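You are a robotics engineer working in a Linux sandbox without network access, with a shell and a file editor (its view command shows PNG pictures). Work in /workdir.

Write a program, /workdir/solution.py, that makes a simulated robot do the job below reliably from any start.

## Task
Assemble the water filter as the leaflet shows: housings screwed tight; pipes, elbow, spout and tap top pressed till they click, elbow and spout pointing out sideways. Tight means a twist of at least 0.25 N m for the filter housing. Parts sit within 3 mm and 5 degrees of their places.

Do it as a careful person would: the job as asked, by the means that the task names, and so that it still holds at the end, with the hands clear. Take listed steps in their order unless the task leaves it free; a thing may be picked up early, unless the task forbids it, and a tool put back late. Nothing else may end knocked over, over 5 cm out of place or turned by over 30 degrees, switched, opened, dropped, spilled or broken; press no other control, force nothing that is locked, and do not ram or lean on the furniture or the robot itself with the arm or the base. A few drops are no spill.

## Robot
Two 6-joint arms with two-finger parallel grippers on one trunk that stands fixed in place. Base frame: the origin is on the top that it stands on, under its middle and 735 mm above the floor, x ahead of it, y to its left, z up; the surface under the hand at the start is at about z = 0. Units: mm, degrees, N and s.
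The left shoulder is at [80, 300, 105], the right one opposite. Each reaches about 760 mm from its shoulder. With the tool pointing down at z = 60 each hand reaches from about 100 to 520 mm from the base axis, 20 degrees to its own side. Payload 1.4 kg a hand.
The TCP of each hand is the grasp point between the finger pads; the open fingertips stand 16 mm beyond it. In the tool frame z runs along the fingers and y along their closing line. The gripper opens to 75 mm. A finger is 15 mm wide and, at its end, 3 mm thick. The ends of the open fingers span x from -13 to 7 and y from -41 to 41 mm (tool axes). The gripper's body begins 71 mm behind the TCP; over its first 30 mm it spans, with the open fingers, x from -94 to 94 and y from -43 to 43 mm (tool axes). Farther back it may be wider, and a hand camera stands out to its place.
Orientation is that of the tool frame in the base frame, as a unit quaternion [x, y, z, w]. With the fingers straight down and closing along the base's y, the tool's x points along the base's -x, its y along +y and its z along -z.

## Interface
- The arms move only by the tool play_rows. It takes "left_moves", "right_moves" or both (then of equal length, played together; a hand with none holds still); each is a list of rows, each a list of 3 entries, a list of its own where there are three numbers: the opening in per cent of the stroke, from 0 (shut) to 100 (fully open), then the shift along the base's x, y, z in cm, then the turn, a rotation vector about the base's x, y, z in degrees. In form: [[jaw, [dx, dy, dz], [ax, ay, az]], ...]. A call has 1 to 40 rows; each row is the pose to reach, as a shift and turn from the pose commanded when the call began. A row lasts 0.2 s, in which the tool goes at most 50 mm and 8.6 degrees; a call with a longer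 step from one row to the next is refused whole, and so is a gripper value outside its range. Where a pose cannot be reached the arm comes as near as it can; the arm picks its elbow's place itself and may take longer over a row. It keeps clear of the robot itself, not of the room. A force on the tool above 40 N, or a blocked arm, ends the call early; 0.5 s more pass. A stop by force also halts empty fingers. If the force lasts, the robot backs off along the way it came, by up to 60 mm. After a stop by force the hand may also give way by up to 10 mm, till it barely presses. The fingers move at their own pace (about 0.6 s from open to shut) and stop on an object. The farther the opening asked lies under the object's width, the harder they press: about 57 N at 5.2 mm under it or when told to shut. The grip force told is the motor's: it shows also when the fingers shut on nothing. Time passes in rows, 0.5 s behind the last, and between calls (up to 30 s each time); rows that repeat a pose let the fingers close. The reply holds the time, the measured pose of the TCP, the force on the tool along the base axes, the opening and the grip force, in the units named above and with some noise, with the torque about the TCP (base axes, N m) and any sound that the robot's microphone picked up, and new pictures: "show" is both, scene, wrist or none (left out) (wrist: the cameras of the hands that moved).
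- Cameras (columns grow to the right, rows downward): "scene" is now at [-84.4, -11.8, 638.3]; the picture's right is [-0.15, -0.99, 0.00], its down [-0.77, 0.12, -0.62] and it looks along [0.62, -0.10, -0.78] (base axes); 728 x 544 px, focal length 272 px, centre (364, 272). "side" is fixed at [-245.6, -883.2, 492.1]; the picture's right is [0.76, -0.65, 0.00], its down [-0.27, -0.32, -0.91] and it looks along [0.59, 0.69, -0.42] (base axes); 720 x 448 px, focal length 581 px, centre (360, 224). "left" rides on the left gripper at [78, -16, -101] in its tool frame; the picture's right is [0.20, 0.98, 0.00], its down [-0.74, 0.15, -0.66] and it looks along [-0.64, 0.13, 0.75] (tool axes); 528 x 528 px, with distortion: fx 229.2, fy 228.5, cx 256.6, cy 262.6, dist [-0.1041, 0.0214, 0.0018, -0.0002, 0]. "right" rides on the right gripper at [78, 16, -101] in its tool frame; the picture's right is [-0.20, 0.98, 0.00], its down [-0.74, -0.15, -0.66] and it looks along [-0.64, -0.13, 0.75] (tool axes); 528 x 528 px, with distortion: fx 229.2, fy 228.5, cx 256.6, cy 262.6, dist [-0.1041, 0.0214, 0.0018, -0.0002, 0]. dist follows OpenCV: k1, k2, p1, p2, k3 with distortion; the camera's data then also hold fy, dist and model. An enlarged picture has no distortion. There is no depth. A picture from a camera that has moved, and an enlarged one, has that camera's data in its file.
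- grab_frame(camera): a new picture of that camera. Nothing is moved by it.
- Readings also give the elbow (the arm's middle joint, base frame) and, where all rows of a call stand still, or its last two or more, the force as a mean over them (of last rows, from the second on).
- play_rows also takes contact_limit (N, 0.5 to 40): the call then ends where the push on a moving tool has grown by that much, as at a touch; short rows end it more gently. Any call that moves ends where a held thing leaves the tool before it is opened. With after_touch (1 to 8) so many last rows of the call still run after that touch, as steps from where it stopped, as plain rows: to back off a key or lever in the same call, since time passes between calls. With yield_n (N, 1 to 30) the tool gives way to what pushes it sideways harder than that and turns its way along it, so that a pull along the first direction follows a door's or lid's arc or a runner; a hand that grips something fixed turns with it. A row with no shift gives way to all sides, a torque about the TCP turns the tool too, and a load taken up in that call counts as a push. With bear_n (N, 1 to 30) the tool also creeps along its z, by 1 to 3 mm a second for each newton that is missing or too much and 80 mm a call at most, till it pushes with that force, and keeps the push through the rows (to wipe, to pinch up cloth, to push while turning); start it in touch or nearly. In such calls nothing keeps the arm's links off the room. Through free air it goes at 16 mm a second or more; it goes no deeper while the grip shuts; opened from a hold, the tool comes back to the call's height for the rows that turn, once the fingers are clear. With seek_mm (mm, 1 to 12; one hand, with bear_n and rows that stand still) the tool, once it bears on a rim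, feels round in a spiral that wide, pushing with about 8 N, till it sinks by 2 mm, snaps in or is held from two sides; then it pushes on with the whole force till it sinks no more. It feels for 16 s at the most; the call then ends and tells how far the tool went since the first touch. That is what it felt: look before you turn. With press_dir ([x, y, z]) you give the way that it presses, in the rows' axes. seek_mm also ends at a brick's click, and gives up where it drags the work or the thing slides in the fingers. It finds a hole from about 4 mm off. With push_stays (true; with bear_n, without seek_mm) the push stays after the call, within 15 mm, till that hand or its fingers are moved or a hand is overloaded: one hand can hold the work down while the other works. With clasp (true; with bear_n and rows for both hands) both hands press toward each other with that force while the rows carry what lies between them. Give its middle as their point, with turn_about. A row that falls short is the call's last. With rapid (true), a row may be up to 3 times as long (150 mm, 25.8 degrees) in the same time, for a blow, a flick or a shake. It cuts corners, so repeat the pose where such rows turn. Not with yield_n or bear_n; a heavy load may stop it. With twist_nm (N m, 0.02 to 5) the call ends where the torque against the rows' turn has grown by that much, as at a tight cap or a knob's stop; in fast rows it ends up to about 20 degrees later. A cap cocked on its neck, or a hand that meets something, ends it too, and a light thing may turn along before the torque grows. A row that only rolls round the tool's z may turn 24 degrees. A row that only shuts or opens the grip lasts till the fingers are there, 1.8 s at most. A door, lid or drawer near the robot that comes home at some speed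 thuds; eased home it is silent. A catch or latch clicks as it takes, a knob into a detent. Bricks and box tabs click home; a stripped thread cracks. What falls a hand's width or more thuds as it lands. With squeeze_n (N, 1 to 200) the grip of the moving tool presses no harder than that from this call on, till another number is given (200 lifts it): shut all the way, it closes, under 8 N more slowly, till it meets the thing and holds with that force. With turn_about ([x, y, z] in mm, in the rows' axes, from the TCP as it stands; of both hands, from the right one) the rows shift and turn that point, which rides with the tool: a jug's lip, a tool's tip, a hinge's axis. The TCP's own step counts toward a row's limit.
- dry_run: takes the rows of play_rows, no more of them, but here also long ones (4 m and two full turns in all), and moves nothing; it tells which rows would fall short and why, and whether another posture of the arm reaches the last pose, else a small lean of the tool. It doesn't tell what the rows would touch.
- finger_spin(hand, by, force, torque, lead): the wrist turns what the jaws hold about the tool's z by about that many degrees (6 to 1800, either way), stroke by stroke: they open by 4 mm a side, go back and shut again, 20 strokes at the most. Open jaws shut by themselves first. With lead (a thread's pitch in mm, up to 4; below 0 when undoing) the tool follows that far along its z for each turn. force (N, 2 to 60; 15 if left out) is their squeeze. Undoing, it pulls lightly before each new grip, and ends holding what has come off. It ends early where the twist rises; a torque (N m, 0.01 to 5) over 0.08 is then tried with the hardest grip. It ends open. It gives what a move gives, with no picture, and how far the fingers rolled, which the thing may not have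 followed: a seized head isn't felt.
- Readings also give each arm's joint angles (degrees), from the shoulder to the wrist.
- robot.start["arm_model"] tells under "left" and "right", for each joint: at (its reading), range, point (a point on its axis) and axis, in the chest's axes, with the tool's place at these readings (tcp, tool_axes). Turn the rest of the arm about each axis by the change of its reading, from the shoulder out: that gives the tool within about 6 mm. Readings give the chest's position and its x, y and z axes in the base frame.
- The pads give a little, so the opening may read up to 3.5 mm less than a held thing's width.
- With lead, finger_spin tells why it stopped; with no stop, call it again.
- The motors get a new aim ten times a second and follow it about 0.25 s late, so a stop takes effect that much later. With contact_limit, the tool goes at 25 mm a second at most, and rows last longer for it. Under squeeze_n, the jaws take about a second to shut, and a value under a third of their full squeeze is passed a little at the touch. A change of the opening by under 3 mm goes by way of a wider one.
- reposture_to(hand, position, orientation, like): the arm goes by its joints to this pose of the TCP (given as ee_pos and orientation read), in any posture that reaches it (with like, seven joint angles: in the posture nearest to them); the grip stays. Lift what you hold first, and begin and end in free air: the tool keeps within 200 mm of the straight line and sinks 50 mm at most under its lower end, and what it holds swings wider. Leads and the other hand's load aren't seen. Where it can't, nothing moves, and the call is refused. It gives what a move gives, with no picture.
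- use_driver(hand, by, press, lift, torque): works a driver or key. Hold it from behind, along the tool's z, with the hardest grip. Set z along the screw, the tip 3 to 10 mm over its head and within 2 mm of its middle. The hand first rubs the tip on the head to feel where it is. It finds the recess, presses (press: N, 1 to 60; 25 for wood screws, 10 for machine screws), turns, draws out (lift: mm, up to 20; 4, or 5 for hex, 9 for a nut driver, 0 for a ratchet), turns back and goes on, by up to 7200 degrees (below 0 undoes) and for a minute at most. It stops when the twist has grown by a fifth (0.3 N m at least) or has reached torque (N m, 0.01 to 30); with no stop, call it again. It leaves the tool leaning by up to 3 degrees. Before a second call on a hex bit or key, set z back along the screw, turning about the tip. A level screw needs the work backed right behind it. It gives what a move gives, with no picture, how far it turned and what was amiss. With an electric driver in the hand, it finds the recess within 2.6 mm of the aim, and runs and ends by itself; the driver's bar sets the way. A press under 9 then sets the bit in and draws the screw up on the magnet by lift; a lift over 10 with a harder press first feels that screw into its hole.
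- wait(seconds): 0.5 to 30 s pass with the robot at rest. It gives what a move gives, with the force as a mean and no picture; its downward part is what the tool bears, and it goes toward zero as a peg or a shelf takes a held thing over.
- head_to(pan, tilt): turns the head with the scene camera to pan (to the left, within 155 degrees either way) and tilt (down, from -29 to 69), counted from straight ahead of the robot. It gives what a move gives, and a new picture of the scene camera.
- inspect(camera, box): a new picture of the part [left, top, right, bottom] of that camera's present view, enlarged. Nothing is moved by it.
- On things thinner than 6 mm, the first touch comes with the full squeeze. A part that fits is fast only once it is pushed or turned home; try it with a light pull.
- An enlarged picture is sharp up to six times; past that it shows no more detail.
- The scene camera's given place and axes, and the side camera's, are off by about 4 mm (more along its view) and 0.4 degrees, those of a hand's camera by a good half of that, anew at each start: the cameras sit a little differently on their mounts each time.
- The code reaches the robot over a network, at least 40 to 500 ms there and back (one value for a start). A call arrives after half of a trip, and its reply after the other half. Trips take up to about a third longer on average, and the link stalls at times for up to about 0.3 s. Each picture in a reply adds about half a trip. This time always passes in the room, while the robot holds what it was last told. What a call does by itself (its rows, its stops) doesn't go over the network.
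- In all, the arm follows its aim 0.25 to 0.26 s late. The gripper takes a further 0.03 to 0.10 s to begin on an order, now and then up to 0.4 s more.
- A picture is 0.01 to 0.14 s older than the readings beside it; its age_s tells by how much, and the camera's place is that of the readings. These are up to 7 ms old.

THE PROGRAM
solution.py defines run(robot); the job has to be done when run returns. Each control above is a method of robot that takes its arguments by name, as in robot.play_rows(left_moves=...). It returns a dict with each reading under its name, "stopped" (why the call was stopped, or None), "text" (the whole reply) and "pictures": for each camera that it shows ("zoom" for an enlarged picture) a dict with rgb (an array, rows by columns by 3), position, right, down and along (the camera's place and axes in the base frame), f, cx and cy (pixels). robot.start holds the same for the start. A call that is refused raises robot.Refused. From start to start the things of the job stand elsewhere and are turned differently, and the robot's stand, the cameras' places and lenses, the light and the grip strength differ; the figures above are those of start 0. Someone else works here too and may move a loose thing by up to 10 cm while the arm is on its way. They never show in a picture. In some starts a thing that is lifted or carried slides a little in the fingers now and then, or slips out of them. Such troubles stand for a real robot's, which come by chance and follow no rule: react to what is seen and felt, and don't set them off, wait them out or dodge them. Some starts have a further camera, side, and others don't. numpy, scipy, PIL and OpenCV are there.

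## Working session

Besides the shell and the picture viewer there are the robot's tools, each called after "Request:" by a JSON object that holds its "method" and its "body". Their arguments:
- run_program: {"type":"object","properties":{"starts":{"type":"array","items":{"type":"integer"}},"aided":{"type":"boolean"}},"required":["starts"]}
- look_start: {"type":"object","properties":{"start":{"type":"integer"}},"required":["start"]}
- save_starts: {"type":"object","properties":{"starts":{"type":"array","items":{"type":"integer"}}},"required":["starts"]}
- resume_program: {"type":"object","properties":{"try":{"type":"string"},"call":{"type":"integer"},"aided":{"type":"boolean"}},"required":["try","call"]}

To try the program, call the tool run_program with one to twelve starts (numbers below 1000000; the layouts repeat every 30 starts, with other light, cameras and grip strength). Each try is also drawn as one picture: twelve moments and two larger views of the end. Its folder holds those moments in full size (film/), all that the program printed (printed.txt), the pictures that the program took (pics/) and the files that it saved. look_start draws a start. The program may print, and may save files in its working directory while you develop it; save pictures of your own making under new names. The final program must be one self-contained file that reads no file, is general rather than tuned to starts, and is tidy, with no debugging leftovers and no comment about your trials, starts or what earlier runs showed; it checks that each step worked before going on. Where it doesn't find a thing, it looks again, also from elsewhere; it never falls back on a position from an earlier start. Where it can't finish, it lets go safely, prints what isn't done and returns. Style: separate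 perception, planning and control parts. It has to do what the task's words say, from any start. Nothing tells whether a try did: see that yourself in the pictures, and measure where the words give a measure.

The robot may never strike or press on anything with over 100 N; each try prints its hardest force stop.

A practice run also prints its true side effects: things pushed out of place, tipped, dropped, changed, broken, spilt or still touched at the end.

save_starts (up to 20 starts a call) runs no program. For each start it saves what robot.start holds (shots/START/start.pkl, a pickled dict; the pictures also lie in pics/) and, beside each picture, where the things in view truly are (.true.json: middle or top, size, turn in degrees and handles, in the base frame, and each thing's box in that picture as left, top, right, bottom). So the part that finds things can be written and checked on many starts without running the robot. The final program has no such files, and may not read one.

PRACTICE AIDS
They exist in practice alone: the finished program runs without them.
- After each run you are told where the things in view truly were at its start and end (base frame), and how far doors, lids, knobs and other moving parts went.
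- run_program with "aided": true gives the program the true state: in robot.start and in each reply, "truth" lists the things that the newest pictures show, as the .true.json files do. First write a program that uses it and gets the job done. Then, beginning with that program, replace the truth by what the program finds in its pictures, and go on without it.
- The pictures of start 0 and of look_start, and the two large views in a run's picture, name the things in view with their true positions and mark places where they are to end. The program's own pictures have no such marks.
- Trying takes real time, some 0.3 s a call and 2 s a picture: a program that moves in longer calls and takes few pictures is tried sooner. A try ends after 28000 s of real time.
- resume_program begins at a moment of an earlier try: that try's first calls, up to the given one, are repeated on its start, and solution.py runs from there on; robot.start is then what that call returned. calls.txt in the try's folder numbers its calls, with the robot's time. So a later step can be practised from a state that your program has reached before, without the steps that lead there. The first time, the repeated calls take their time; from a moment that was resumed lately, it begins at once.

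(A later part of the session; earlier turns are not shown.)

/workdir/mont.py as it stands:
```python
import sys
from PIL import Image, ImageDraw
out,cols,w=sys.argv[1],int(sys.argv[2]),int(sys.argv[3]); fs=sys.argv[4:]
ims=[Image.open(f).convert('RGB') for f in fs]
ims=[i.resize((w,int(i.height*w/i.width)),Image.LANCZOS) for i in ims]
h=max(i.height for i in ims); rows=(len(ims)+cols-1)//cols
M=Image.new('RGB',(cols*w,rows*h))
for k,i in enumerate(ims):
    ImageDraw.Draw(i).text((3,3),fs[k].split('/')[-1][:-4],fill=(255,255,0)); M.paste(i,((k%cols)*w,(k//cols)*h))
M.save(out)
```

```bash
cd /workdir && for s in 10 11 12 13 14 15 16 17 18 19 1 4; do echo "== $s"; grep -E "^STEP|TROUBLE|FAILED|LOST|Traceback|Error" runs/019_start$s/log.txt | grep -v "no way to bring the spout" | awk '/^STEP/{st=$2; next} {print st": "$0}' | sed -e 's/\[call \([0-9]*\) t \([0-9]*\).*/[\1 t\2]/' -e 's/; the commanded pose is now the measured one//' | cut -c1-170; done
```

```text
== 10
14:  TROUBLE the elbow is not to be seen in the fingers [566 t1200]
16: FAILED 16
== 11
16: FAILED 16
== 12
2:  TROUBLE the seal ring does not sit in its place [171 t447]
3:  TROUBLE the white sediment cartridge does not come to stand over its place [221 t538]
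4:  TROUBLE the fingers met something on their way [254 t583]
14:  TROUBLE the fingers did not close on the part [835 t1858]
16: FAILED 16
17:  TROUBLE the tap top is not where it was [1161 t2327]
17:  TROUBLE the right arm fell short of a pose [1205 t2399]
== 13
4:  TROUBLE the black carbon cartridge does not come to stand over its place [143 t373]
5:  TROUBLE the orange resin cartridge does not come to stand over its place [184 t446]
5:  TROUBLE the orange resin cartridge does not go in [254 t564]
16:  TROUBLE the right arm was stopped: stopped in row 1 (right hand): the held thing left the tool [777 t1776]
16:   LOST spout 0.00
16:  TROUBLE the spout does not come to stand over its place [805 t1832]
16:  TROUBLE the spout does not come to stand over its place [826 t1859]
== 14
5:  TROUBLE the orange resin cartridge does not come to stand over its place [206 t495]
== 15
0:  TROUBLE there is no way to bring the seal ring to its place [50 t187]
0:  TROUBLE the seal ring does not come to stand over its place [78 t256]
0:  TROUBLE the seal ring has moved in the fingers [123 t340]
0:  TROUBLE the seal ring does not come to stand over its place [162 t428]
2:  TROUBLE the seal ring does not sit in its place [251 t632]
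2:  TROUBLE the seal ring does not come to stand over its place [279 t686]
3:  TROUBLE the white sediment cartridge does not come to stand over its place [320 t764]
6:  TROUBLE the top guide does not come to stand over its place [410 t944]
6:  TROUBLE the top guide does not come to stand over its place [432 t982]
9:  TROUBLE the housing does not come to stand over its place [559 t1271]
9:  TROUBLE the housing does not come to stand over its place [583 t1312]
9:  TROUBLE the housing jams before it is down [648 t1447]
9:  TROUBLE the housing jams before it is down [703 t1561]
9:  TROUBLE the housing jams before it is down [742 t1635]
9:  TROUBLE the housing jams before it is down [781 t1709]
9: FAILED 9
10:  TROUBLE the housing does not come to stand over its place [819 t1800]
10:  TROUBLE the base is not where it was [850 t1855]
10:  TROUBLE the base is not where it was [865 t1875]
10:  TROUBLE the base is not where it was [880 t1895]
10:  TROUBLE the base is not where it was [895 t1916]
10:  TROUBLE the base is not where it was [910 t1936]
10:  TROUBLE the base is not where it was [925 t1956]
10:  TROUBLE the base is not where it was [940 t1976]
10:  TROUBLE the base is not where it was [955 t1996]
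10:  TROUBLE the base is not where it was [970 t2015]
10:  TROUBLE the base is not where it was [985 t2036]
10:  TROUBLE the base is not where it was [1000 t2056]
10:  TROUBLE the base is not where it was [1015 t2076]
10:  TROUBLE the base is not where it was [1030 t2096]
10: FAILED 10
11:  TROUBLE the housing does not come to stand over its place [1074 t2209]
11:  TROUBLE the place for the housing is not to be seen [1092 t2230]
12:  TROUBLE the link pipe does not come to stand over its place [1220 t2534]
14: FAILED 14
== 16
10:  TROUBLE the housing does not go in [397 t820]
10:  TROUBLE the left arm fell short of a pose [424 t864]
13:  TROUBLE the link pipe cannot be brought to its place [655 t1334]
14:  TROUBLE the elbow has moved in the fingers [757 t1532]
14:  TROUBLE the elbow has moved in the fingers [777 t1560]
15:  TROUBLE the left arm fell short of a pose [860 t1727]
15:  TROUBLE the trim ring does not sit in its place [891 t1762]
16: FAILED 16
== 17
6:   LOST top guide 0.00
6:  TROUBLE the top guide has slipped out of the fingers [182 t383]
8:  TROUBLE the housing is not to be seen in the fingers [270 t562]
8:  TROUBLE the left arm was stopped: stopped in row 6 (left hand): the arm was blocked (forearm on something outside) [294 t597]
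8:  TROUBLE the top guide cannot be brought to its place [309 t617]
8:  TROUBLE there is no way to bring the top guide to its place [324 t639]
8:  TROUBLE there is no way to bring the top guide to its place [339 t654]
8:  TROUBLE there is no way to bring the top guide to its place [354 t670]
8:  TROUBLE there is no way to bring the top guide to its place [369 t690]
8:  TROUBLE the top guide cannot be brought to its place [387 t719]
8:  TROUBLE there is no way to bring the top guide to its place [402 t733]
8:  TROUBLE the top guide cannot be brought to its place [417 t750]
8:  TROUBLE there is no way to bring the top guide to its place [432 t770]
8: FAILED 8
11:  TROUBLE the right arm fell short of a pose [747 t1448]
13:  TROUBLE there is no free way for the right arm [785 t1516]
14:  TROUBLE there is no free way for the right arm [813 t1554]
15:  TROUBLE there is no way to bring the trim ring to its place [900 t1770]
15:  TROUBLE the trim ring is not where it was [956 t1882]
15:  TROUBLE the fingers did not close on the part [990 t1953]
15:  TROUBLE the trim ring is not where it was [1015 t2001]
15: FAILED 15
16:  TROUBLE the right arm was stopped: stopped in row 20 (right hand): the held thing left the tool [1070 t2132]
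16:   LOST spout 0.10
== 18
4:  TROUBLE the black carbon cartridge does not come to stand over its place [136 t366]
10:  TROUBLE the place for the housing is not to be seen [370 t867]
14:  TROUBLE the right arm fell short of a pose [639 t1495]
14:  TROUBLE the right arm fell short of a pose [654 t1519]
14:  TROUBLE the elbow does not sit in its place [734 t1716]
16: FAILED 16
== 19
12:  TROUBLE there is no free way for the right arm [531 t1329]
14:  TROUBLE the elbow has come loose again [643 t1617]
16: FAILED 16
== 1
12:  TROUBLE the link pipe has come loose again [590 t1284]
14:  TROUBLE the fingers did not close on the part [698 t1506]
16: FAILED 16
== 4
2:  TROUBLE there is no free way for the right arm [95 t258]
3:  TROUBLE the right arm fell short of a pose [128 t327]
3:  TROUBLE the white sediment cartridge does not go in [214 t490]
5:  TROUBLE the right arm was stopped: stopped in row 6 (right hand): the held thing left the tool [285 t630]
5:   LOST spout 0.00
5:  TROUBLE the right arm fell short of a pose [302 t666]
8:  TROUBLE the top guide is not where it was [428 t946]
9:  TROUBLE the fingers met something on their way [487 t1086]
11:  TROUBLE the spout is not where it was [686 t1574]
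11:  TROUBLE the housing does not come to stand over its place [722 t1664]
11:  TROUBLE the housing does not come to stand over its place [746 t1711]
11:  TROUBLE the housing does not come to stand over its place [787 t1792]
11:  TROUBLE the housing jams before it is down [839 t1881]
11:  TROUBLE the housing jams before it is down [872 t1941]
11:  TROUBLE the housing jams before it is down [901 t1990]
11:  TROUBLE the housing jams before it is down [928 t2030]
11:  TROUBLE the housing jams before it is down [955 t2068]
11: FAILED 11
13:  TROUBLE the fingers met something on their way [995 t2163]
16:  TROUBLE the spout cannot be brought to its place [1181 t2561]
16:  TROUBLE the spout is not where it was [1200 t2596]
16: FAILED 16
```

```bash
cd /workdir && cat src/s70_arm.py
```

```text
from s65_paths import *  #DEV
from devlog import log, show, now, checkpoint, restore, Tap  #DEV

# ======================================================================================
# CONTROL, ONE ARM: rows for the robot, with the joints' friction and sag allowed for.
# ======================================================================================

JOINT_STIFFNESS = np.array([80.0, 80.0, 80.0, 10.0, 10.0, 10.0])
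FRICTION_BAND = np.array([0.35, 0.62, 0.75, 0.5, 0.5, 0.42]) * DEG


class Trouble(Exception):
    """A step did not go as planned."""


class Stopped(Trouble):
    """The robot ended a move early."""


def row_load(a, b):
    """The share of a row's longest step that lies between two tool poses."""
    step = difference(a, b)
    return max(norm(step[:3]) / 47.0, norm(step[3:]) / (8.1 * DEG))


class Arm:
    """q is what the joints read, aim what their motors were last told; both follow the robot's replies."""

    def __init__(self, robot, hand, calibration):
        self.robot, self.hand, self.calibration = robot, hand, calibration
        self.opening, self.heard = FULL_OPENING, []
        self.note(robot.start)
        self.aim, self.signs, self.in_step = self.q, np.ones(6), True
        self.forget_play()

    def forget_play(self):
        """For each joint, the aim leads the reading by sag + sign * band; both are learnt on the way."""
        self.play_model = np.c_[np.zeros(6), FRICTION_BAND]
        self.play_spread = np.tile(np.diag([0.3 * DEG, 0.15 * DEG]) ** 2, (6, 1, 1))
        self.learnt_at = self.q

    def note(self, reply):
        self.q = solve_joints(self.hand, pose_from_reading(reply, self.hand))[0]
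        self.width, self.time = reply[self.hand + "_width"], reply["time"]
        self.heard += re.findall(r"[a-z]+", str(reply.get("heard", "")))
        self.reply = reply  #DEV

    @property
    def posture(self):
        return self.q, (self.aim - self.q) / DEG

    @property
    def tool(self):
        return self.calibration.tool(self.hand, self.posture)

    @property
    def camera_frame(self):
        return self.tool @ self.calibration.mount(self.hand)

    @property
    def eye(self):
        return apply(self.tool, CAMERA_AT[self.hand])

    def clicked(self):
        """Whether a catch has been heard to take, and not to come undone since."""
        return [sound for sound in self.heard if sound in ("snap", "click", "pop")][-1:] in (["snap"], ["click"])

    def kinematics(self):
        return self.calibration.kinematics(self.hand)

    def lead(self, signs):
        return self.play_model[:, 0] + signs * self.play_model[:, 1]

    def joints_for(self, tool, signs=0.0):
        return self.calibration.joints_for(self.hand, tool, self.lead(signs) / DEG)

    def synchronise(self, q=None):
        """Makes the commanded pose known again by commanding it outright, or else does so after the next move."""
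        self.aim = self.q if q is None else q
        T = forward(self.hand, self.aim)
        try:
            self.note(self.robot.reposture_to(hand=self.hand, position=T[:3, 3].tolist(),
                                              orientation=Rotation.from_matrix(T[:3, :3]).as_quat().tolist()))
            self.in_step = True
        except self.robot.Refused:
            self.in_step = False

    def play(self, aims, opening=None, **options):
        """Plays joint aims as rows, with further rows put in where a step is too long.
        The fingers open at once, but narrow only in the last rows."""
        before, rows = self.opening, [self.aim]
        self.opening = before if opening is None else float(np.clip(opening, 0.0, FULL_OPENING))
        for aim in np.clip(aims, JOINT_LOW - 1.3 * DEG, JOINT_HIGH + 1.3 * DEG):
            count = math.ceil(row_load(forward(self.hand, rows[-1]), forward(self.hand, aim)) * 1.02) or 1
            rows += list(np.linspace(rows[-1], aim, count + 1)[1:])
        rows = rows[1:]
        while rows:
            steps = [difference(T, forward(self.hand, self.aim)) for T in forward(self.hand, np.array(rows[:40]))]
            steps = list(itertools.takewhile(lambda step: norm(step[3:]) < 160 * DEG, steps))
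            jaws = [max(self.opening, before * (len(rows) - k > 3)) * 100.0 / FULL_OPENING for k in range(len(steps))]
            moves = [[jaw, (step[:3] / 10).tolist(), (step[3:] / DEG).tolist()] for jaw, step in zip(jaws, steps)]
            reply = self.robot.play_rows(**{self.hand + "_moves": moves}, **options)
            self.note(reply)
            self.aim, rows = rows[len(steps) - 1], rows[len(steps):]
            if reply["stopped"]:
                self.synchronise()
                raise Stopped(f"the {self.hand} arm was stopped: {reply['stopped']}")
            if "out of reach" in reply["text"]:
                self.synchronise()
                raise Trouble(f"the {self.hand} arm fell short of a pose")

    def travel(self, waypoints, opening=None):
        """Straight moves of the joints through free air, eased at every corner."""
        corners = [self.aim] + [q for q, before in zip(waypoints, [self.q] + list(waypoints)) if np.abs(q - before).max() > 1e-4]
        if len(corners) < 2:
            return
        last = corners[-1] - (corners[-2] if len(corners) > 2 else self.q)
        self.signs = np.where(np.abs(last) > 0.3 * DEG, np.sign(last), self.signs)
        corners[-1] = corners[-1] + self.lead(self.signs * ramp(np.abs(last), 0.1 * DEG, 0.5 * DEG))
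        aims = []
        for a, b in zip(corners, corners[1:]):
            poses = forward(self.hand, np.linspace(a, b, 13))
            loads = np.cumsum([0.0] + [max(row_load(*pair), np.abs(b - a).max() / (144 * DEG), 1e-6) for pair in zip(poses, poses[1:])])
            count = math.ceil(loads[-1] + 1.3)
            speeds = np.minimum(1.0, np.minimum(0.5 + 0.5 * np.arange(count), 0.25 + 0.45 * np.arange(count)[::-1]))
            shares = np.interp(np.cumsum(speeds) / speeds.sum() * loads[-1], loads, np.linspace(0.0, 1.0, 13))
            aims += list(a + shares[:, None] * (b - a))
        self.play(aims, opening)
        if not self.in_step:
            self.synchronise(self.aim)

    def slide(self, goal, speed=60.0, opening=None):
        """Moves the tool on a straight line to a true pose."""
        start = self.tool
        count = max(2, math.ceil(row_load(start, goal) * 235.0 / speed))
        line = np.array([self.joints_for(between(start, goal, share)) for share in np.arange(count + 1) / count])
        travel = line[-1] - line[0]
        moving = np.abs(travel) > 0.25 * DEG
        self.signs = np.where(moving, np.sign(travel), self.signs)
        line = line[1:] + self.joints_for(goal, self.signs) - line[-1]
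        self.play(line + np.where(moving, self.lead(self.signs), self.aim - self.q), opening)

    def glide(self, goal, run_up, free=True):
        """Comes exactly to a true pose from the one that lies off it by the vector run_up. Every joint ends by
        moving one way, against its friction, whose lead is known. free: nothing is in the way, so that the
        error tells about the joints. Returns what is left of the error."""
        travel = self.joints_for(goal) - self.joints_for(lifted(goal, run_up))
        signs = np.where(np.abs(travel) > 0.15 * DEG, np.sign(travel), self.signs)
        end = self.joints_for(goal, signs)
        spare = signs * np.maximum(0.45 * DEG - signs * travel, 0.0)
        start = end - travel - spare
        behind = signs * (start - self.q) > -0.1 * DEG
        aims = [start + self.lead(np.where(behind, signs, -signs))] * (1 if behind.all() else 3)
        left = np.linspace(1.0, 0.0, 6 + int(norm(run_up) / 9))[1:, None]
        line = np.array([self.joints_for(lifted(goal, run_up * share ** 1.6), signs) for share in left[:, 0]])
        self.play(aims + list(line - spare * left ** 2.5 + self.lead(signs)))
        self.signs = signs
        miss = difference(self.tool, goal)
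        log("   glide", miss[:3], "dq", (self.q - end) * signs / DEG)  #DEV
        if free:
            self.learn_play()
        return miss

    def home_in(self, goal, run_up, free):
        """Glides to just short of a pose, which teaches it the joints' sag there, and then to the pose."""
        way = unit(run_up)
        self.glide(lifted(goal, 7.0 * way), run_up - 7.0 * way)
        return self.glide(goal, 10.0 * way, free)

    def learn_play(self):
        """Learns from where the joints have come to rest. If that is far off, the command itself has drifted."""
        self.play_spread[:, 0, 0] += (0.04 * DEG) ** 2 + (0.4 * DEG * min(norm(self.q - self.learnt_at), 1.0)) ** 2
        causes, surprise = np.c_[np.ones(6), self.signs], self.aim - self.q - self.lead(self.signs)
        pull = np.einsum("jab,jb->ja", self.play_spread, causes)
        variance = np.sum(pull * causes, 1) + (0.06 * DEG) ** 2
        self.play_model += pull * (surprise / variance)[:, None]
        self.play_spread -= pull[:, :, None] * pull[:, None] / variance[:, None, None]
        self.learnt_at = self.q
        if (np.abs(surprise) > 0.6 * DEG + 2.0 * np.sqrt(variance)).any() or np.abs(self.play_model[:, 0]).max() > 1.1 * DEG:
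            log("   drift", surprise / DEG, self.play_model[:, 0] / DEG)  #DEV
            self.synchronise()
            self.forget_play()

    def signs_along(self, travel):
        """Which way each joint's friction works during a motion of the joints; 0 for those that hardly move."""
        return np.clip(travel / (0.12 * np.abs(travel).max() + 1e-9), -1.0, 1.0)

    def strain(self, load, point, q):
        """The lead of the aims that makes the motors put a force and a torque on a point."""
        return joint_effects(self.hand, q, point).T @ (load * (1e-3, 1e-3, 1e-3, 1.0, 1.0, 1.0)) / JOINT_STIFFNESS

    def bear(self, load, point, step, rows=3):
        """Leans on the work with a force and a torque, and follows it by a small step if it gives way.
        Returns by how much the point shifted and turned."""
        before, travel = self.tool, np.linalg.solve(joint_effects(self.hand, self.q, point), step)
        aim = self.q + travel + self.lead(self.signs_along(travel)) + self.strain(load, point, self.q)
        self.play(np.linspace(self.aim, aim, rows + 1)[1:])
        return difference(self.tool @ inverse(before) @ pose(position=point), pose(position=point))

    def relax(self):
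        """Takes the push off the work."""
        calm = self.q + self.lead(0.0)
        self.play([(self.aim + calm) / 2, calm])

    def grip(self, opening, **options):
        self.play([self.aim] * 2, opening, **options)

    def follow(self, tools, **options):
        """Moves the tool through true poses, one a row, with the friction of each joint allowed for."""
        line = np.array([self.joints_for(tool) for tool in tools])
        signs = np.array([self.signs_along(step) for step in np.gradient(line, axis=0)])
        self.signs = np.where(np.abs(signs[-1]) > 0.5, np.sign(signs[-1]), self.signs)
        self.play([q + self.lead(s) for q, s in zip(line, signs)], **options)
```

```bash
cd /workdir && for s in 12 13 14 18 4 15; do echo "== $s"; grep -B9 -m2 "does not come to stand" runs/019_start$s/log.txt | cut -c1-190 | grep -v "^   sight\|^   held" ; done
```

```text
== 12
  onward 0.39 final [386.3 20.8 47.9] [0.00 -0.01 1.00]
  at [-2.15 0.27 36.1]
   glide [1.02 0.66 -5.99] dq [0.17 0.40 0.71 0.69 0.24 0.25]
   glide [-2.61 0.41 2.84] dq [-0.12 -0.20 -0.48 -0.96 -0.02 -0.25]
   drift [0.12 0.20 0.48 -0.96 0.02 0.25] [-0.08 -0.25 -0.37 0.08 -0.21 -0.09]
   glide [-1.05 1.74 -3.64] dq [0.09 0.06 0.56 0.05 0.12 0.17]
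 TROUBLE the white sediment cartridge does not come to stand over its place [call 221 t 538 cpu 77 mem 321]
== 13
  onward 3.87 final [375.3 27.2 147.4] [-0.00 -0.00 -1.00]
  at [-0.30 -4.62 32.8]
   glide [-1.16 -0.23 -4.16] dq [0.10 0.38 0.08 -0.27 -0.06 -0.04]
   glide [-1.53 0.47 -3.45] dq [0.10 0.14 -0.07 -0.91 0.01 0.12]
   drift [0.10 -0.14 0.07 -0.91 0.01 0.12] [0.18 -0.30 -0.37 -0.76 0.15 0.09]
   glide [-1.43 1.30 -3.72] dq [0.05 0.08 0.08 -0.81 0.08 0.21]
 TROUBLE the black carbon cartridge does not come to stand over its place [call 143 t 373 cpu 65 mem 325]
--
   gripped 34.60 of 36.00
  onward 0.72 final [375.8 -58.4 47.9] [0.00 -0.01 1.00]
  at [-5.78 -1.31 35.1]
   glide [-0.88 2.36 -3.46] dq [-0.05 0.41 -0.27 -0.92 0.08 -0.18]
   glide [-0.42 -0.26 -5.11] dq [0.01 0.30 0.55 0.45 -0.16 -0.11]
   glide [0.06 1.21 2.80] dq [-0.16 -0.29 -0.14 -0.30 -0.35 -0.20]
 TROUBLE the orange resin cartridge does not come to stand over its place [call 184 t 446 cpu 69 mem 325]
== 14
  onward 2.18 final [376.1 -164.1 48.2] [-0.00 -0.00 1.00]
  at [0.15 -4.55 28.2]
   glide [0.40 -0.70 -4.93] dq [0.04 0.49 0.19 -0.13 0.44 -0.03]
   glide [-2.26 0.78 -3.97] dq [0.25 -0.06 0.25 -0.66 0.33 0.14]
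   glide [-2.16 0.19 -2.94] dq [0.00 -0.00 -0.00 -0.93 -0.20 -0.03]
   drift [-0.00 0.00 0.00 -0.93 0.20 -0.03] [-0.18 -0.41 -0.31 -0.94 -0.48 0.04]
 TROUBLE the orange resin cartridge does not come to stand over its place [call 206 t 495 cpu 84 mem 314]
== 18
   gripped 35.40 of 36.00
  onward 0.41 final [402.9 37.3 47.2] [-0.00 -0.00 1.00]
  at [-0.59 -5.08 33.0]
   glide [-0.38 0.04 -5.65] dq [0.00 0.28 0.79 0.58 -0.08 0.02]
   glide [-2.02 1.88 -1.79] dq [-0.06 0.16 -0.08 -0.76 -0.19 -0.20]
   glide [-0.14 1.70 -2.62] dq [-0.12 0.08 0.38 0.05 0.01 -0.13]
 TROUBLE the black carbon cartridge does not come to stand over its place [call 136 t 366 cpu 55 mem 321]
== 4
  at [-1.79 -2.40 119.1]
   glide [-2.10 -1.08 -3.29] dq [0.02 -0.19 0.09 -0.71 0.19 0.07]
   glide [0.47 -1.52 -0.74] dq [0.27 0.01 0.10 -0.00 0.22 0.03]
   glide [0.17 1.56 4.79] dq [0.33 0.22 -0.59 -0.32 0.54 -0.18]
   glide [1.70 1.36 3.77] dq [0.03 0.42 0.01 0.71 -0.00 0.14]
   glide [2.14 1.46 3.64] dq [0.05 0.46 0.18 0.96 0.17 -0.03]
   drift [-0.05 0.46 -0.18 0.96 -0.17 -0.03] [-0.10 0.52 0.31 -0.04 -0.16 -0.02]
 TROUBLE the housing does not come to stand over its place [call 722 t 1664 cpu 215 mem 397]
--
   slipped? (0.31 0.31 0.25 0.25 0.19 0.19 0.19 0.19)
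  at [1.76 -3.80 110.2]
   glide [-3.09 -1.05 -2.59] dq [0.06 0.40 0.62 -0.25 -0.04 0.08]
   glide [-0.25 1.22 -2.14] dq [0.16 -0.44 -0.17 -0.33 -0.04 -0.13]
   glide [0.70 1.13 4.39] dq [0.09 0.01 -0.79 -0.50 0.03 0.06]
   glide [2.59 -1.65 3.76] dq [-0.26 0.44 0.03 0.59 -0.12 0.18]
   glide [3.91 -0.08 3.31] dq [-0.10 -0.06 -0.28 0.66 -0.29 0.03]
 TROUBLE the housing does not come to stand over its place [call 746 t 1711 cpu 229 mem 397]
== 15
   gripped 56.90 of 59.00
  onward 4.40 final [651.6 65.5 54.8] [-0.00 0.00 -1.00]
  at [-4.81 5.20 35.0]
   glide [0.74 0.87 -3.92] dq [0.19 -0.50 -0.19 -0.00 0.55 0.04]
   glide [-0.43 1.52 -3.22] dq [-0.00 -0.47 -0.51 -0.69 -0.46 -0.04]
   glide [-2.64 -1.49 -3.51] dq [-0.18 -0.19 0.09 -0.42 -0.05 -0.12]
 TROUBLE the seal ring does not come to stand over its place [call 78 t 256 cpu 62 mem 328]
--
  onward 8.94 final [652.9 64.7 50.0] [0.00 0.00 1.00]
  at [-2.81 6.20 34.7]
   glide [0.80 1.36 -5.72] dq [-0.07 -0.48 0.16 0.23 0.16 -0.15]
   glide [-2.62 -0.25 -5.39] dq [0.11 -0.53 -0.34 -0.93 0.11 -0.05]
   drift [0.11 -0.53 0.34 -0.93 0.11 -0.05] [0.00 -0.73 0.05 -0.31 0.21 -0.16]
   glide [-0.72 0.37 -4.12] dq [0.01 -0.42 -0.21 -0.39 0.05 -0.15]
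 TROUBLE the seal ring does not come to stand over its place [call 162 t 428 cpu 79 mem 328]
```

```bash
cd /workdir && cat > exp/st3.py <<'E'
import re,sys,glob,collections,numpy as np
np.set_printoptions(precision=2,suppress=True,linewidth=170)
num=lambda s:[float(x) for x in re.findall(r'-?\d+\.?\d*(?:e-?\d+)?',s)]
D=collections.defaultdict(list); N=collections.defaultdict(list)
for f in sorted(glob.glob(f'runs/{sys.argv[1]}_start*/log.txt')):
    L=open(f).read().split('\n'); kind=None
    for i,l in enumerate(L):
        if l.startswith('STEP'): kind=' '.join(l.split('[')[0].split()[2:])[-9:]
        if l.startswith('  onward') and 'final' in l:
            j=i+1
            while j<len(L) and not L[j].startswith('   glide') and not L[j].startswith(' TROUBLE'): j+=1
            if j<len(L) and L[j].startswith('   glide'):
                D[kind].append(num(L[j])); n=0
                while L[j].startswith(('   glide','   drift')): n+=L[j].startswith('   glide'); j+=1
                N[kind].append(n)
for k,v in D.items():
    v=np.array(v); print(k,len(v),'mean',v[:,:3].mean(0),'sd',v[:,:3].std(0),'|dq|',np.abs(v[:,3:]).mean(0),'glides',np.bincount(N[k]))
E
python3 exp/st3.py 019; sed -n 1,135p src/s50_calibration.py
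```

```text
seal ring 42 mean [-0.14  0.28 -1.06] sd [0.98 1.19 2.53] |dq| [0.12 0.27 0.32 0.26 0.19 0.15] glides [ 0 26 11  5]
cartridge 44 mean [-0.55  0.1  -3.15] sd [1.28 1.18 2.29] |dq| [0.1  0.31 0.28 0.33 0.23 0.16] glides [ 0 14 19 11]
top guide 37 mean [-0.13  0.15 -0.87] sd [1.01 1.18 1.89] |dq| [0.11 0.29 0.33 0.27 0.14 0.13] glides [ 0 27  8  2]
housing 45 mean [-1.38 -0.04 -4.27] sd [0.99 1.22 2.95] |dq| [0.11 0.28 0.33 0.52 0.28 0.14] glides [ 0  0  6 26  8  5]
link pipe 26 mean [-0.11  0.06 -0.51] sd [1.29 1.3  1.99] |dq| [0.15 0.34 0.4  0.35 0.19 0.2 ] glides [ 0 18  7  1]
elbow 13 mean [-0.89  0.44  0.37] sd [1.33 1.05 1.58] |dq| [0.16 0.27 0.34 0.32 0.23 0.21] glides [ 0 10  3]
trim ring 12 mean [-0.28 -0.06 -1.55] sd [0.69 0.92 1.24] |dq| [0.08 0.13 0.23 0.25 0.24 0.15] glides [ 0 10  2]
tap top 10 mean [ 0.22 -0.17 -0.66] sd [0.54 0.99 0.89] |dq| [0.1  0.26 0.17 0.14 0.13 0.14] glides [ 0 10]
spout 5 mean [-1.38  0.69 -4.26] sd [0.76 1.15 1.05] |dq| [0.13 0.29 0.25 0.61 0.24 0.11] glides [0 1 0 4]
from s40_finding import *  #DEV

# ======================================================================================
# PERCEPTION, CALIBRATION: where the hands truly are, learnt from what their cameras see.
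# ======================================================================================

# For each arm, means and standard deviations in degrees and millimetres, six of each:
# zero offsets, flex per N m, play, gear errors, local errors, the arm's footing, the camera's mount.
ARM_ERRORS = np.array([
    [(0, 0.55, 0.3, 0, 0, 0), (1.1,) * 6],
    [(0, 0.02, 0.14, 0.15, 0.14, 0), (0.001, 0.08, 0.1, 0.2, 0.2, 0.001)],
    [(-0.25, -0.04, 0, 0, 0, -0.14), (0.07,) * 6],
    [(0, 0, 0, 0, -0.3, 0), (0.3,) * 6],
    [(0,) * 6, (0.1, 0.1, 0.12, 0.15, 0.15, 0.15)],
    [(0, 0, 0, 0, -0.6, 0), (7, 7, 2.5, 0.6, 0.8, 0.3)],
    [(0,) * 6, (2, 2, 2, 0.25, 0.25, 0.25)]], float)
MIDDLE_POSTURE = np.array([0.0, 0.0, 1.6, 1.0, 0.0, 0.0])
USUAL_TORQUES = np.array([0.0, 4.7, 5.6, 0.0, 0.0, 0.0])
CAMERA_AT = {hand: np.array([78.2, side, -100.3]) for hand, side in CAMERA_SIDE.items()}


def small_moves(steps, about):
    """Poses from rows of shifts (mm) and turns (degrees) about a point."""
    moves = pose(Rotation.from_rotvec(steps[..., 3:] * DEG).as_matrix(), steps[..., :3] + about)
    return moves @ pose(position=-about)


def spread(shift_mm, turn_deg):
    """The covariance of a pose step."""
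    return np.linalg.inv(information(shift_mm, turn_deg))


class Calibration:
    """A Kalman filter over the errors of both arms and the pose of the base.
    A posture is (joint readings, by how many degrees the motors' aims lead them)."""

    def __init__(self):
        count = ARM_ERRORS[:, 0].size
        self.slots = {hand: np.arange(count) + k * count for k, hand in enumerate(HANDS)}
        self.base_slots = np.arange(6) + 2 * count
        self.state = np.r_[np.tile(ARM_ERRORS[:, 0].ravel(), 2), np.zeros(6)]
        self.covariance = np.diag(np.r_[np.tile(ARM_ERRORS[:, 1].ravel(), 2), np.zeros(6)] ** 2)
        self.seen_from = {hand: np.zeros(6) for hand in HANDS}

    def errors(self, hand):
        return self.state[self.slots[hand]].reshape(-1, 6)

    def local_share(self, hand, q):
        """How much of the error last seen still holds in another posture."""
        return math.exp(-norm(q - self.seen_from[hand]) / 0.6)

    def joint_errors(self, hand, posture, errors):
        q, lead = posture
        causes = np.array([np.ones(6), gravity_torques(hand, q) - USUAL_TORQUES, np.clip(lead, -1.0, 1.0),
                           np.sin(q - MIDDLE_POSTURE), np.full(6, self.local_share(hand, q))])
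        return DEG * np.sum(errors[..., :5, :] * causes, -2)

    def footing(self, hand):
        return small_moves(self.errors(hand)[5], ARM_FOOT[hand])

    def mount(self, hand):
        """The frame that the camera is truly fixed in, relative to the tool."""
        return small_moves(self.errors(hand)[6], CAMERA_AT[hand])

    def tool(self, hand, posture):
        return self.footing(hand) @ forward(hand, posture[0] + self.joint_errors(hand, posture, self.errors(hand)))

    def joints_for(self, hand, T, lead=np.zeros(6)):
        """The readings at which the tool truly has a pose."""
        q = true = solve_joints(hand, inverse(self.footing(hand)) @ T)[0]
        for _ in range(3):
            q = true - self.joint_errors(hand, (q, lead), self.errors(hand))
        return q

    def kinematics(self, hand):
        return Kinematics(hand, self.footing(hand), DEG * self.errors(hand)[0])

    def place_view(self, view, hand, posture):
        view.T = self.tool(hand, posture) @ self.mount(hand) @ inverse(forward(hand, posture[0])) @ view.told

    def sensitivity(self, hand, posture, point):
        """How a thing at a point seems to shift and turn for each of the filter's unknowns."""
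        count, h = len(self.slots[hand]), 1e-3
        errors = self.errors(hand) + h * np.r_[np.zeros((1, count)), np.eye(count)].reshape(count + 1, -1, 6)
        frames = (small_moves(errors[:, 5], ARM_FOOT[hand]) @ forward(hand, posture[0] + self.joint_errors(hand, posture, errors))
                  @ small_moves(errors[:, 6], CAMERA_AT[hand]))
        moves = frames[0] @ inverse(frames[1:])
        slopes = np.zeros((6, len(self.state)))
        slopes[:, self.slots[hand]] = np.c_[apply(moves, point) - point, log_rotation(moves[:, :3, :3])].T / h
        return slopes

    def move_on(self, hand, q):
        """Lets the local errors fade on the way to a new posture."""
        share, slots = self.local_share(hand, q), self.slots[hand][24:30]
        self.state[slots] *= share
        self.covariance[slots] *= share
        self.covariance[:, slots] *= share
        self.covariance[slots, slots] += (1 - share ** 2) * ARM_ERRORS[4, 1] ** 2
        self.seen_from[hand] = q

    def loosen_base(self, shift_mm, turn_deg):
        self.covariance[np.ix_(self.base_slots, self.base_slots)] += spread(shift_mm, turn_deg)

    def expect(self, hand, posture, point, own_spread=None):
        """Before a fit: the sensitivity, and how firmly the thing is expected where it is thought to be.
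        Without a spread of its own, the thing is the base."""
        slopes = self.sensitivity(hand, posture, point)
        if own_spread is None:
            slopes[:, self.base_slots], own_spread = np.eye(6), 0.0
        return slopes, np.linalg.inv(slopes @ self.covariance @ slopes.T + own_spread + spread(0.15, 0.04))

    def learn(self, slopes, firmness, surprise, gained):
        """After a fit: takes in by how much it moved the thing. Returns the step of the base."""
        gain = self.covariance @ slopes.T @ firmness
        self.state += gain @ surprise
        self.covariance -= gain @ (np.linalg.inv(firmness) - np.linalg.inv(firmness + gained)) @ gain.T
        step = self.state[self.base_slots].copy()
        self.state[self.base_slots] = 0.0
        return step


class Kinematics:
    """One arm with its lasting errors, good for many poses at once."""

    def __init__(self, hand, footing, offsets):
        self.hand, self.footing, self.offsets = hand, footing, offsets

    def solve(self, T):
        return solve_joints(self.hand, inverse(self.footing) @ T, self.offsets)

    def frames(self, q):
        return [self.footing @ frame for frame in link_frames(self.hand, q + self.offsets)]

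    def tool(self, q):
        return self.footing @ forward(self.hand, q + self.offsets)
```

```bash
cd /workdir && grep -B16 -A3 "held thing left" runs/019_start13/log.txt | cut -c1-200; echo; grep -B16 -A3 "held thing left" runs/019_start17/log.txt | cut -c1-200; echo;  grep -B12 -A3 "held thing left" runs/019_start4/log.txt | cut -c1-200
```

```text
  down [1.04 0.45 2.57]
   sight 0.60 chi 2 [-0.80 0.37 -0.26] [0.07 0.32 -0.11] #214
  SITS trim  0.56 [0.62 0.99 -0.82 0.55] free 0.74 [1.45 1.56 -2.65 1.43] z 0.56 [-0.12 0.35] #215
   sight 0.74 chi 10 [0.79 0.28 0.77] [-0.42 0.09 -0.14] #216
  SITS trim  0.63 [0.36 0.09 -0.60 0.68] free 0.68 [-0.90 -0.75 -3.61 2.05] z 0.62 [-1.69 0.10] #217
STEP 16 spout [call 768 t 1754 cpu 141 mem 325]
  leg right 8.10 final tilt 35 > 75 w 10.00 at [467.4 -263.8 20.8] [call 768 t 1754 cpu 143 mem 407]
   look prior 0.72 150.15 ()
   sight 0.69 chi 0 [0.24 -0.04 -0.07] [0.35 0.57 0.34] #218
   examined spout (1.70) moved [-1.03 0.47 -1.61] 0.60
   glide [0.68 2.08 2.77] dq [0.25 -0.29 -0.25 -0.23 0.19 0.24]
   glide [-0.59 0.11 -0.49] dq [-0.01 -0.07 0.27 0.18 -0.04 0.12]
   gripped 8.60 of 10.00
   slipped? (0.15 0.16 0.09 0.12 0.30 0.23 0.33 0.25)
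   held 0.33 [-6.73 -10.4 17.0] [-25.0 -7.26 -2.84] #219
  onward 3.63 final [378.7 -132.6 45.6] [0.00 -0.01 1.00]
   TEXT 776 (stopped in row 1 (right hand): the held thing left the tool; the commanded pose is now the measured one)
 TROUBLE the right arm was stopped: stopped in row 1 (right hand): the held thing left the tool; the commanded pose is now the measured one [call 777 t 1776 cpu 146 mem 407]
  LOST spout 0.00
   tiles #220
survey (tap[473,-163,23]0.64 spou[467,-258,31]0.52) missing ()

   sight 0.75 chi 2 [0.70 0.40 0.35] [-0.26 -0.08 0.13] #77
  SITS orang 0.55 [0.50 -0.50 0.19 0.39] free 0.55 [0.58 -0.49 0.26 0.41] z 0.55 [0.05 0.34] #78
STEP 6 top guide [call 172 t 360 cpu 69 mem 328]
  leg left 6.43 final tilt 19 > 38 w 32.00 at [379.4 263.9 12.0] [call 174 t 368 cpu 71 mem 328]
   look prior 0.51 35.07 ((0.54 51.28) (0.56 41.26))
   sight 0.28 chi 0 [0.16 0.30 -0.33] [-0.26 0.30 2.31] #79
   examined top guide (0.98) moved [3.20 3.79 0.39] 82.76
  leg left 9.27 final tilt 26 > 46 w 32.00 at [382.6 267.7 12.3] [call 176 t 371 cpu 72 mem 328]
   look prior 0.54 47.90 ((0.60 60.54) (0.59 57.83))
   sight 0.28 chi 2 [-0.52 0.60 0.01] [-0.85 0.44 -3.45] #80
   examined top guide (1.09) moved [-0.21 1.19 0.27] 1.46
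   glide [-2.17 -0.98 -2.64] dq [0.11 -0.00 0.59 0.31 0.08 0.12]
   glide [0.65 0.39 -0.34] dq [-0.07 0.21 -0.10 0.05 -0.08 0.14]
   gripped 28.70 of 32.00
  LOST top guide 0.00
 TROUBLE the top guide has slipped out of the fingers [call 182 t 383 cpu 73 mem 328]
   TEXT 183 (stopped (left hand): the held thing left the tool; the commanded pose is now the measured one)
   tiles #81
survey (hous[395,175,74]0.55 hous[537,62,73]0.52 elbo[376,-462,18]0.81 link[418,-684,17]0.71 link[180,-256,17]0.65 tap[436,-262,22]0.68 spou[299,-252,21]0.45 top[509,133,23]0.80 top[169,145,11]0.73 ho
  leg left 8.86 final tilt 38 > 38 w 32.00 at [508.8 132.9 23.4] [call 195 t 392 cpu 79 mem 328]
--
   glide [-0.38 -0.67 0.95] dq [-0.09 -0.08 -0.19 -0.38 -0.38 0.01]
   gripped 8.80 of 10.00
   held 0.52 [-2.52 -1.00 -0.14] [0.04 0.36 1.39] #383
  onward 14.30 stop [218.1 -651.0 14.5] [0.00 1.00 -0.05]
   held 0.64 [-0.36 -0.66 -0.85] [0.23 -0.03 -0.18] #384
   glide [0.07 1.19 1.46] dq [-0.20 -0.33 0.22 -0.17 -0.39 -0.28]
   glide [0.80 -0.87 1.96] dq [-0.02 -0.15 -0.27 -0.11 0.10 0.31]
  leg right 7.44 final tilt 44 > 60 w 24.00 at [130.6 -679.2 9.84] [call 1060 t 2105 cpu 334 mem 395]
   look prior 0.58 96.45 ((0.58 98.13) (0.33 7.49))
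   sight 0.57 chi 0 [-0.15 0.20 0.15] [0.07 0.24 -0.16] #385
   examined spout (1.37) moved [2.19 -0.52 1.30] 0.37
   glide [-1.26 -1.79 0.84] dq [-0.15 0.09 -0.23 0.01 0.12 -0.07]
   glide [-4.38 -0.92 2.06] dq [-0.58 -0.43 -0.06 -0.46 -0.21 -0.37]
   gripped 23.40 of 24.00
   held 0.59 [0.55 0.34 2.17] [-0.26 1.30 1.57] #386
  onward 3.16 final [122.4 -159.6 42.2] [-0.02 -0.00 1.00]
   TEXT 1069 (the right upper arm leant on something, up to 5 N heard: thud stopped in row 20 (right hand): the held thing left the tool; the commanded pose is now the measured one)
 TROUBLE the right arm was stopped: stopped in row 20 (right hand): the held thing left the tool; the commanded pose is now the measured one [call 1070 t 2132 cpu 336 mem 395]
  LOST spout 0.10
   tiles #387
survey (tap[436,-262,22]0.68 trim[703,-155,35]0.60 top[192,-3,16]0.65 trim[295,-45,33]0.36 trim[333,-49,47]0.41 spou[235,-343,20]0.52 trim[370,-48,33]0.39) missing ()

  SITS black 0.74 [-0.64 -0.29 -0.74 0.55] free 0.77 [-0.68 -0.24 -0.78 0.66] z 0.71 [-0.72 0.42] #110
STEP 5 orange resin cartridge [call 274 t 601 cpu 97 mem 319]
  leg right 9.60 stop tilt 17 > 3 w 10.00 at [368.4 -202.4 67.0] [call 274 t 601 cpu 99 mem 397]
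   look prior 0.51 95.96 ((0.51 98.32))
   sight 0.51 chi 0 [0.17 -0.22 0.09] [0.07 0.47 0.23] #111
   examined spout (1.21) moved [1.03 -1.92 -0.56] 7.31
   glide [4.48 1.76 2.72] dq [-0.05 0.12 -0.52 0.49 -0.39 0.03]
   glide [-0.52 -1.17 -1.60] dq [-0.14 -0.06 0.40 0.29 0.03 -0.17]
   glide [-1.11 0.30 -0.25] dq [0.22 -0.21 0.19 -0.06 0.32 0.43]
   gripped 8.10 of 10.00
   held 0.48 [3.13 -0.62 1.42] [-1.56 1.49 0.09] #112
  onward 7.00 stop [102.6 -665.2 14.5] [0.00 -1.00 -0.05]
   TEXT 284 (heard: thud stopped in row 6 (right hand): the held thing left the tool; the commanded pose is now the measured one)
 TROUBLE the right arm was stopped: stopped in row 6 (right hand): the held thing left the tool; the commanded pose is now the measured one [call 285 t 630 cpu 101 mem 397]
  LOST spout 0.00
   tiles #113
survey (hous[500,271,73]0.57 hous[432,169,74]0.53 hous[508,23,73]0.53 oran[149,172,17]0.82 elbo[472,-246,18]0.69 link[493,-524,29]0.72 link[265,-588,17]0.64 tap[183,-339,11]0.79 top[164,95,11]0.83 top
```

```bash
cd /workdir && python3 mont.py v/m.png 3 520 runs/019_start13/dbg/218.jpg runs/019_start13/dbg/219.jpg runs/019_start17/dbg/385.jpg runs/019_start17/dbg/386.jpg runs/019_start4/dbg/111.jpg runs/019_start4/dbg/112.jpg
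```

```text
(no output)
```

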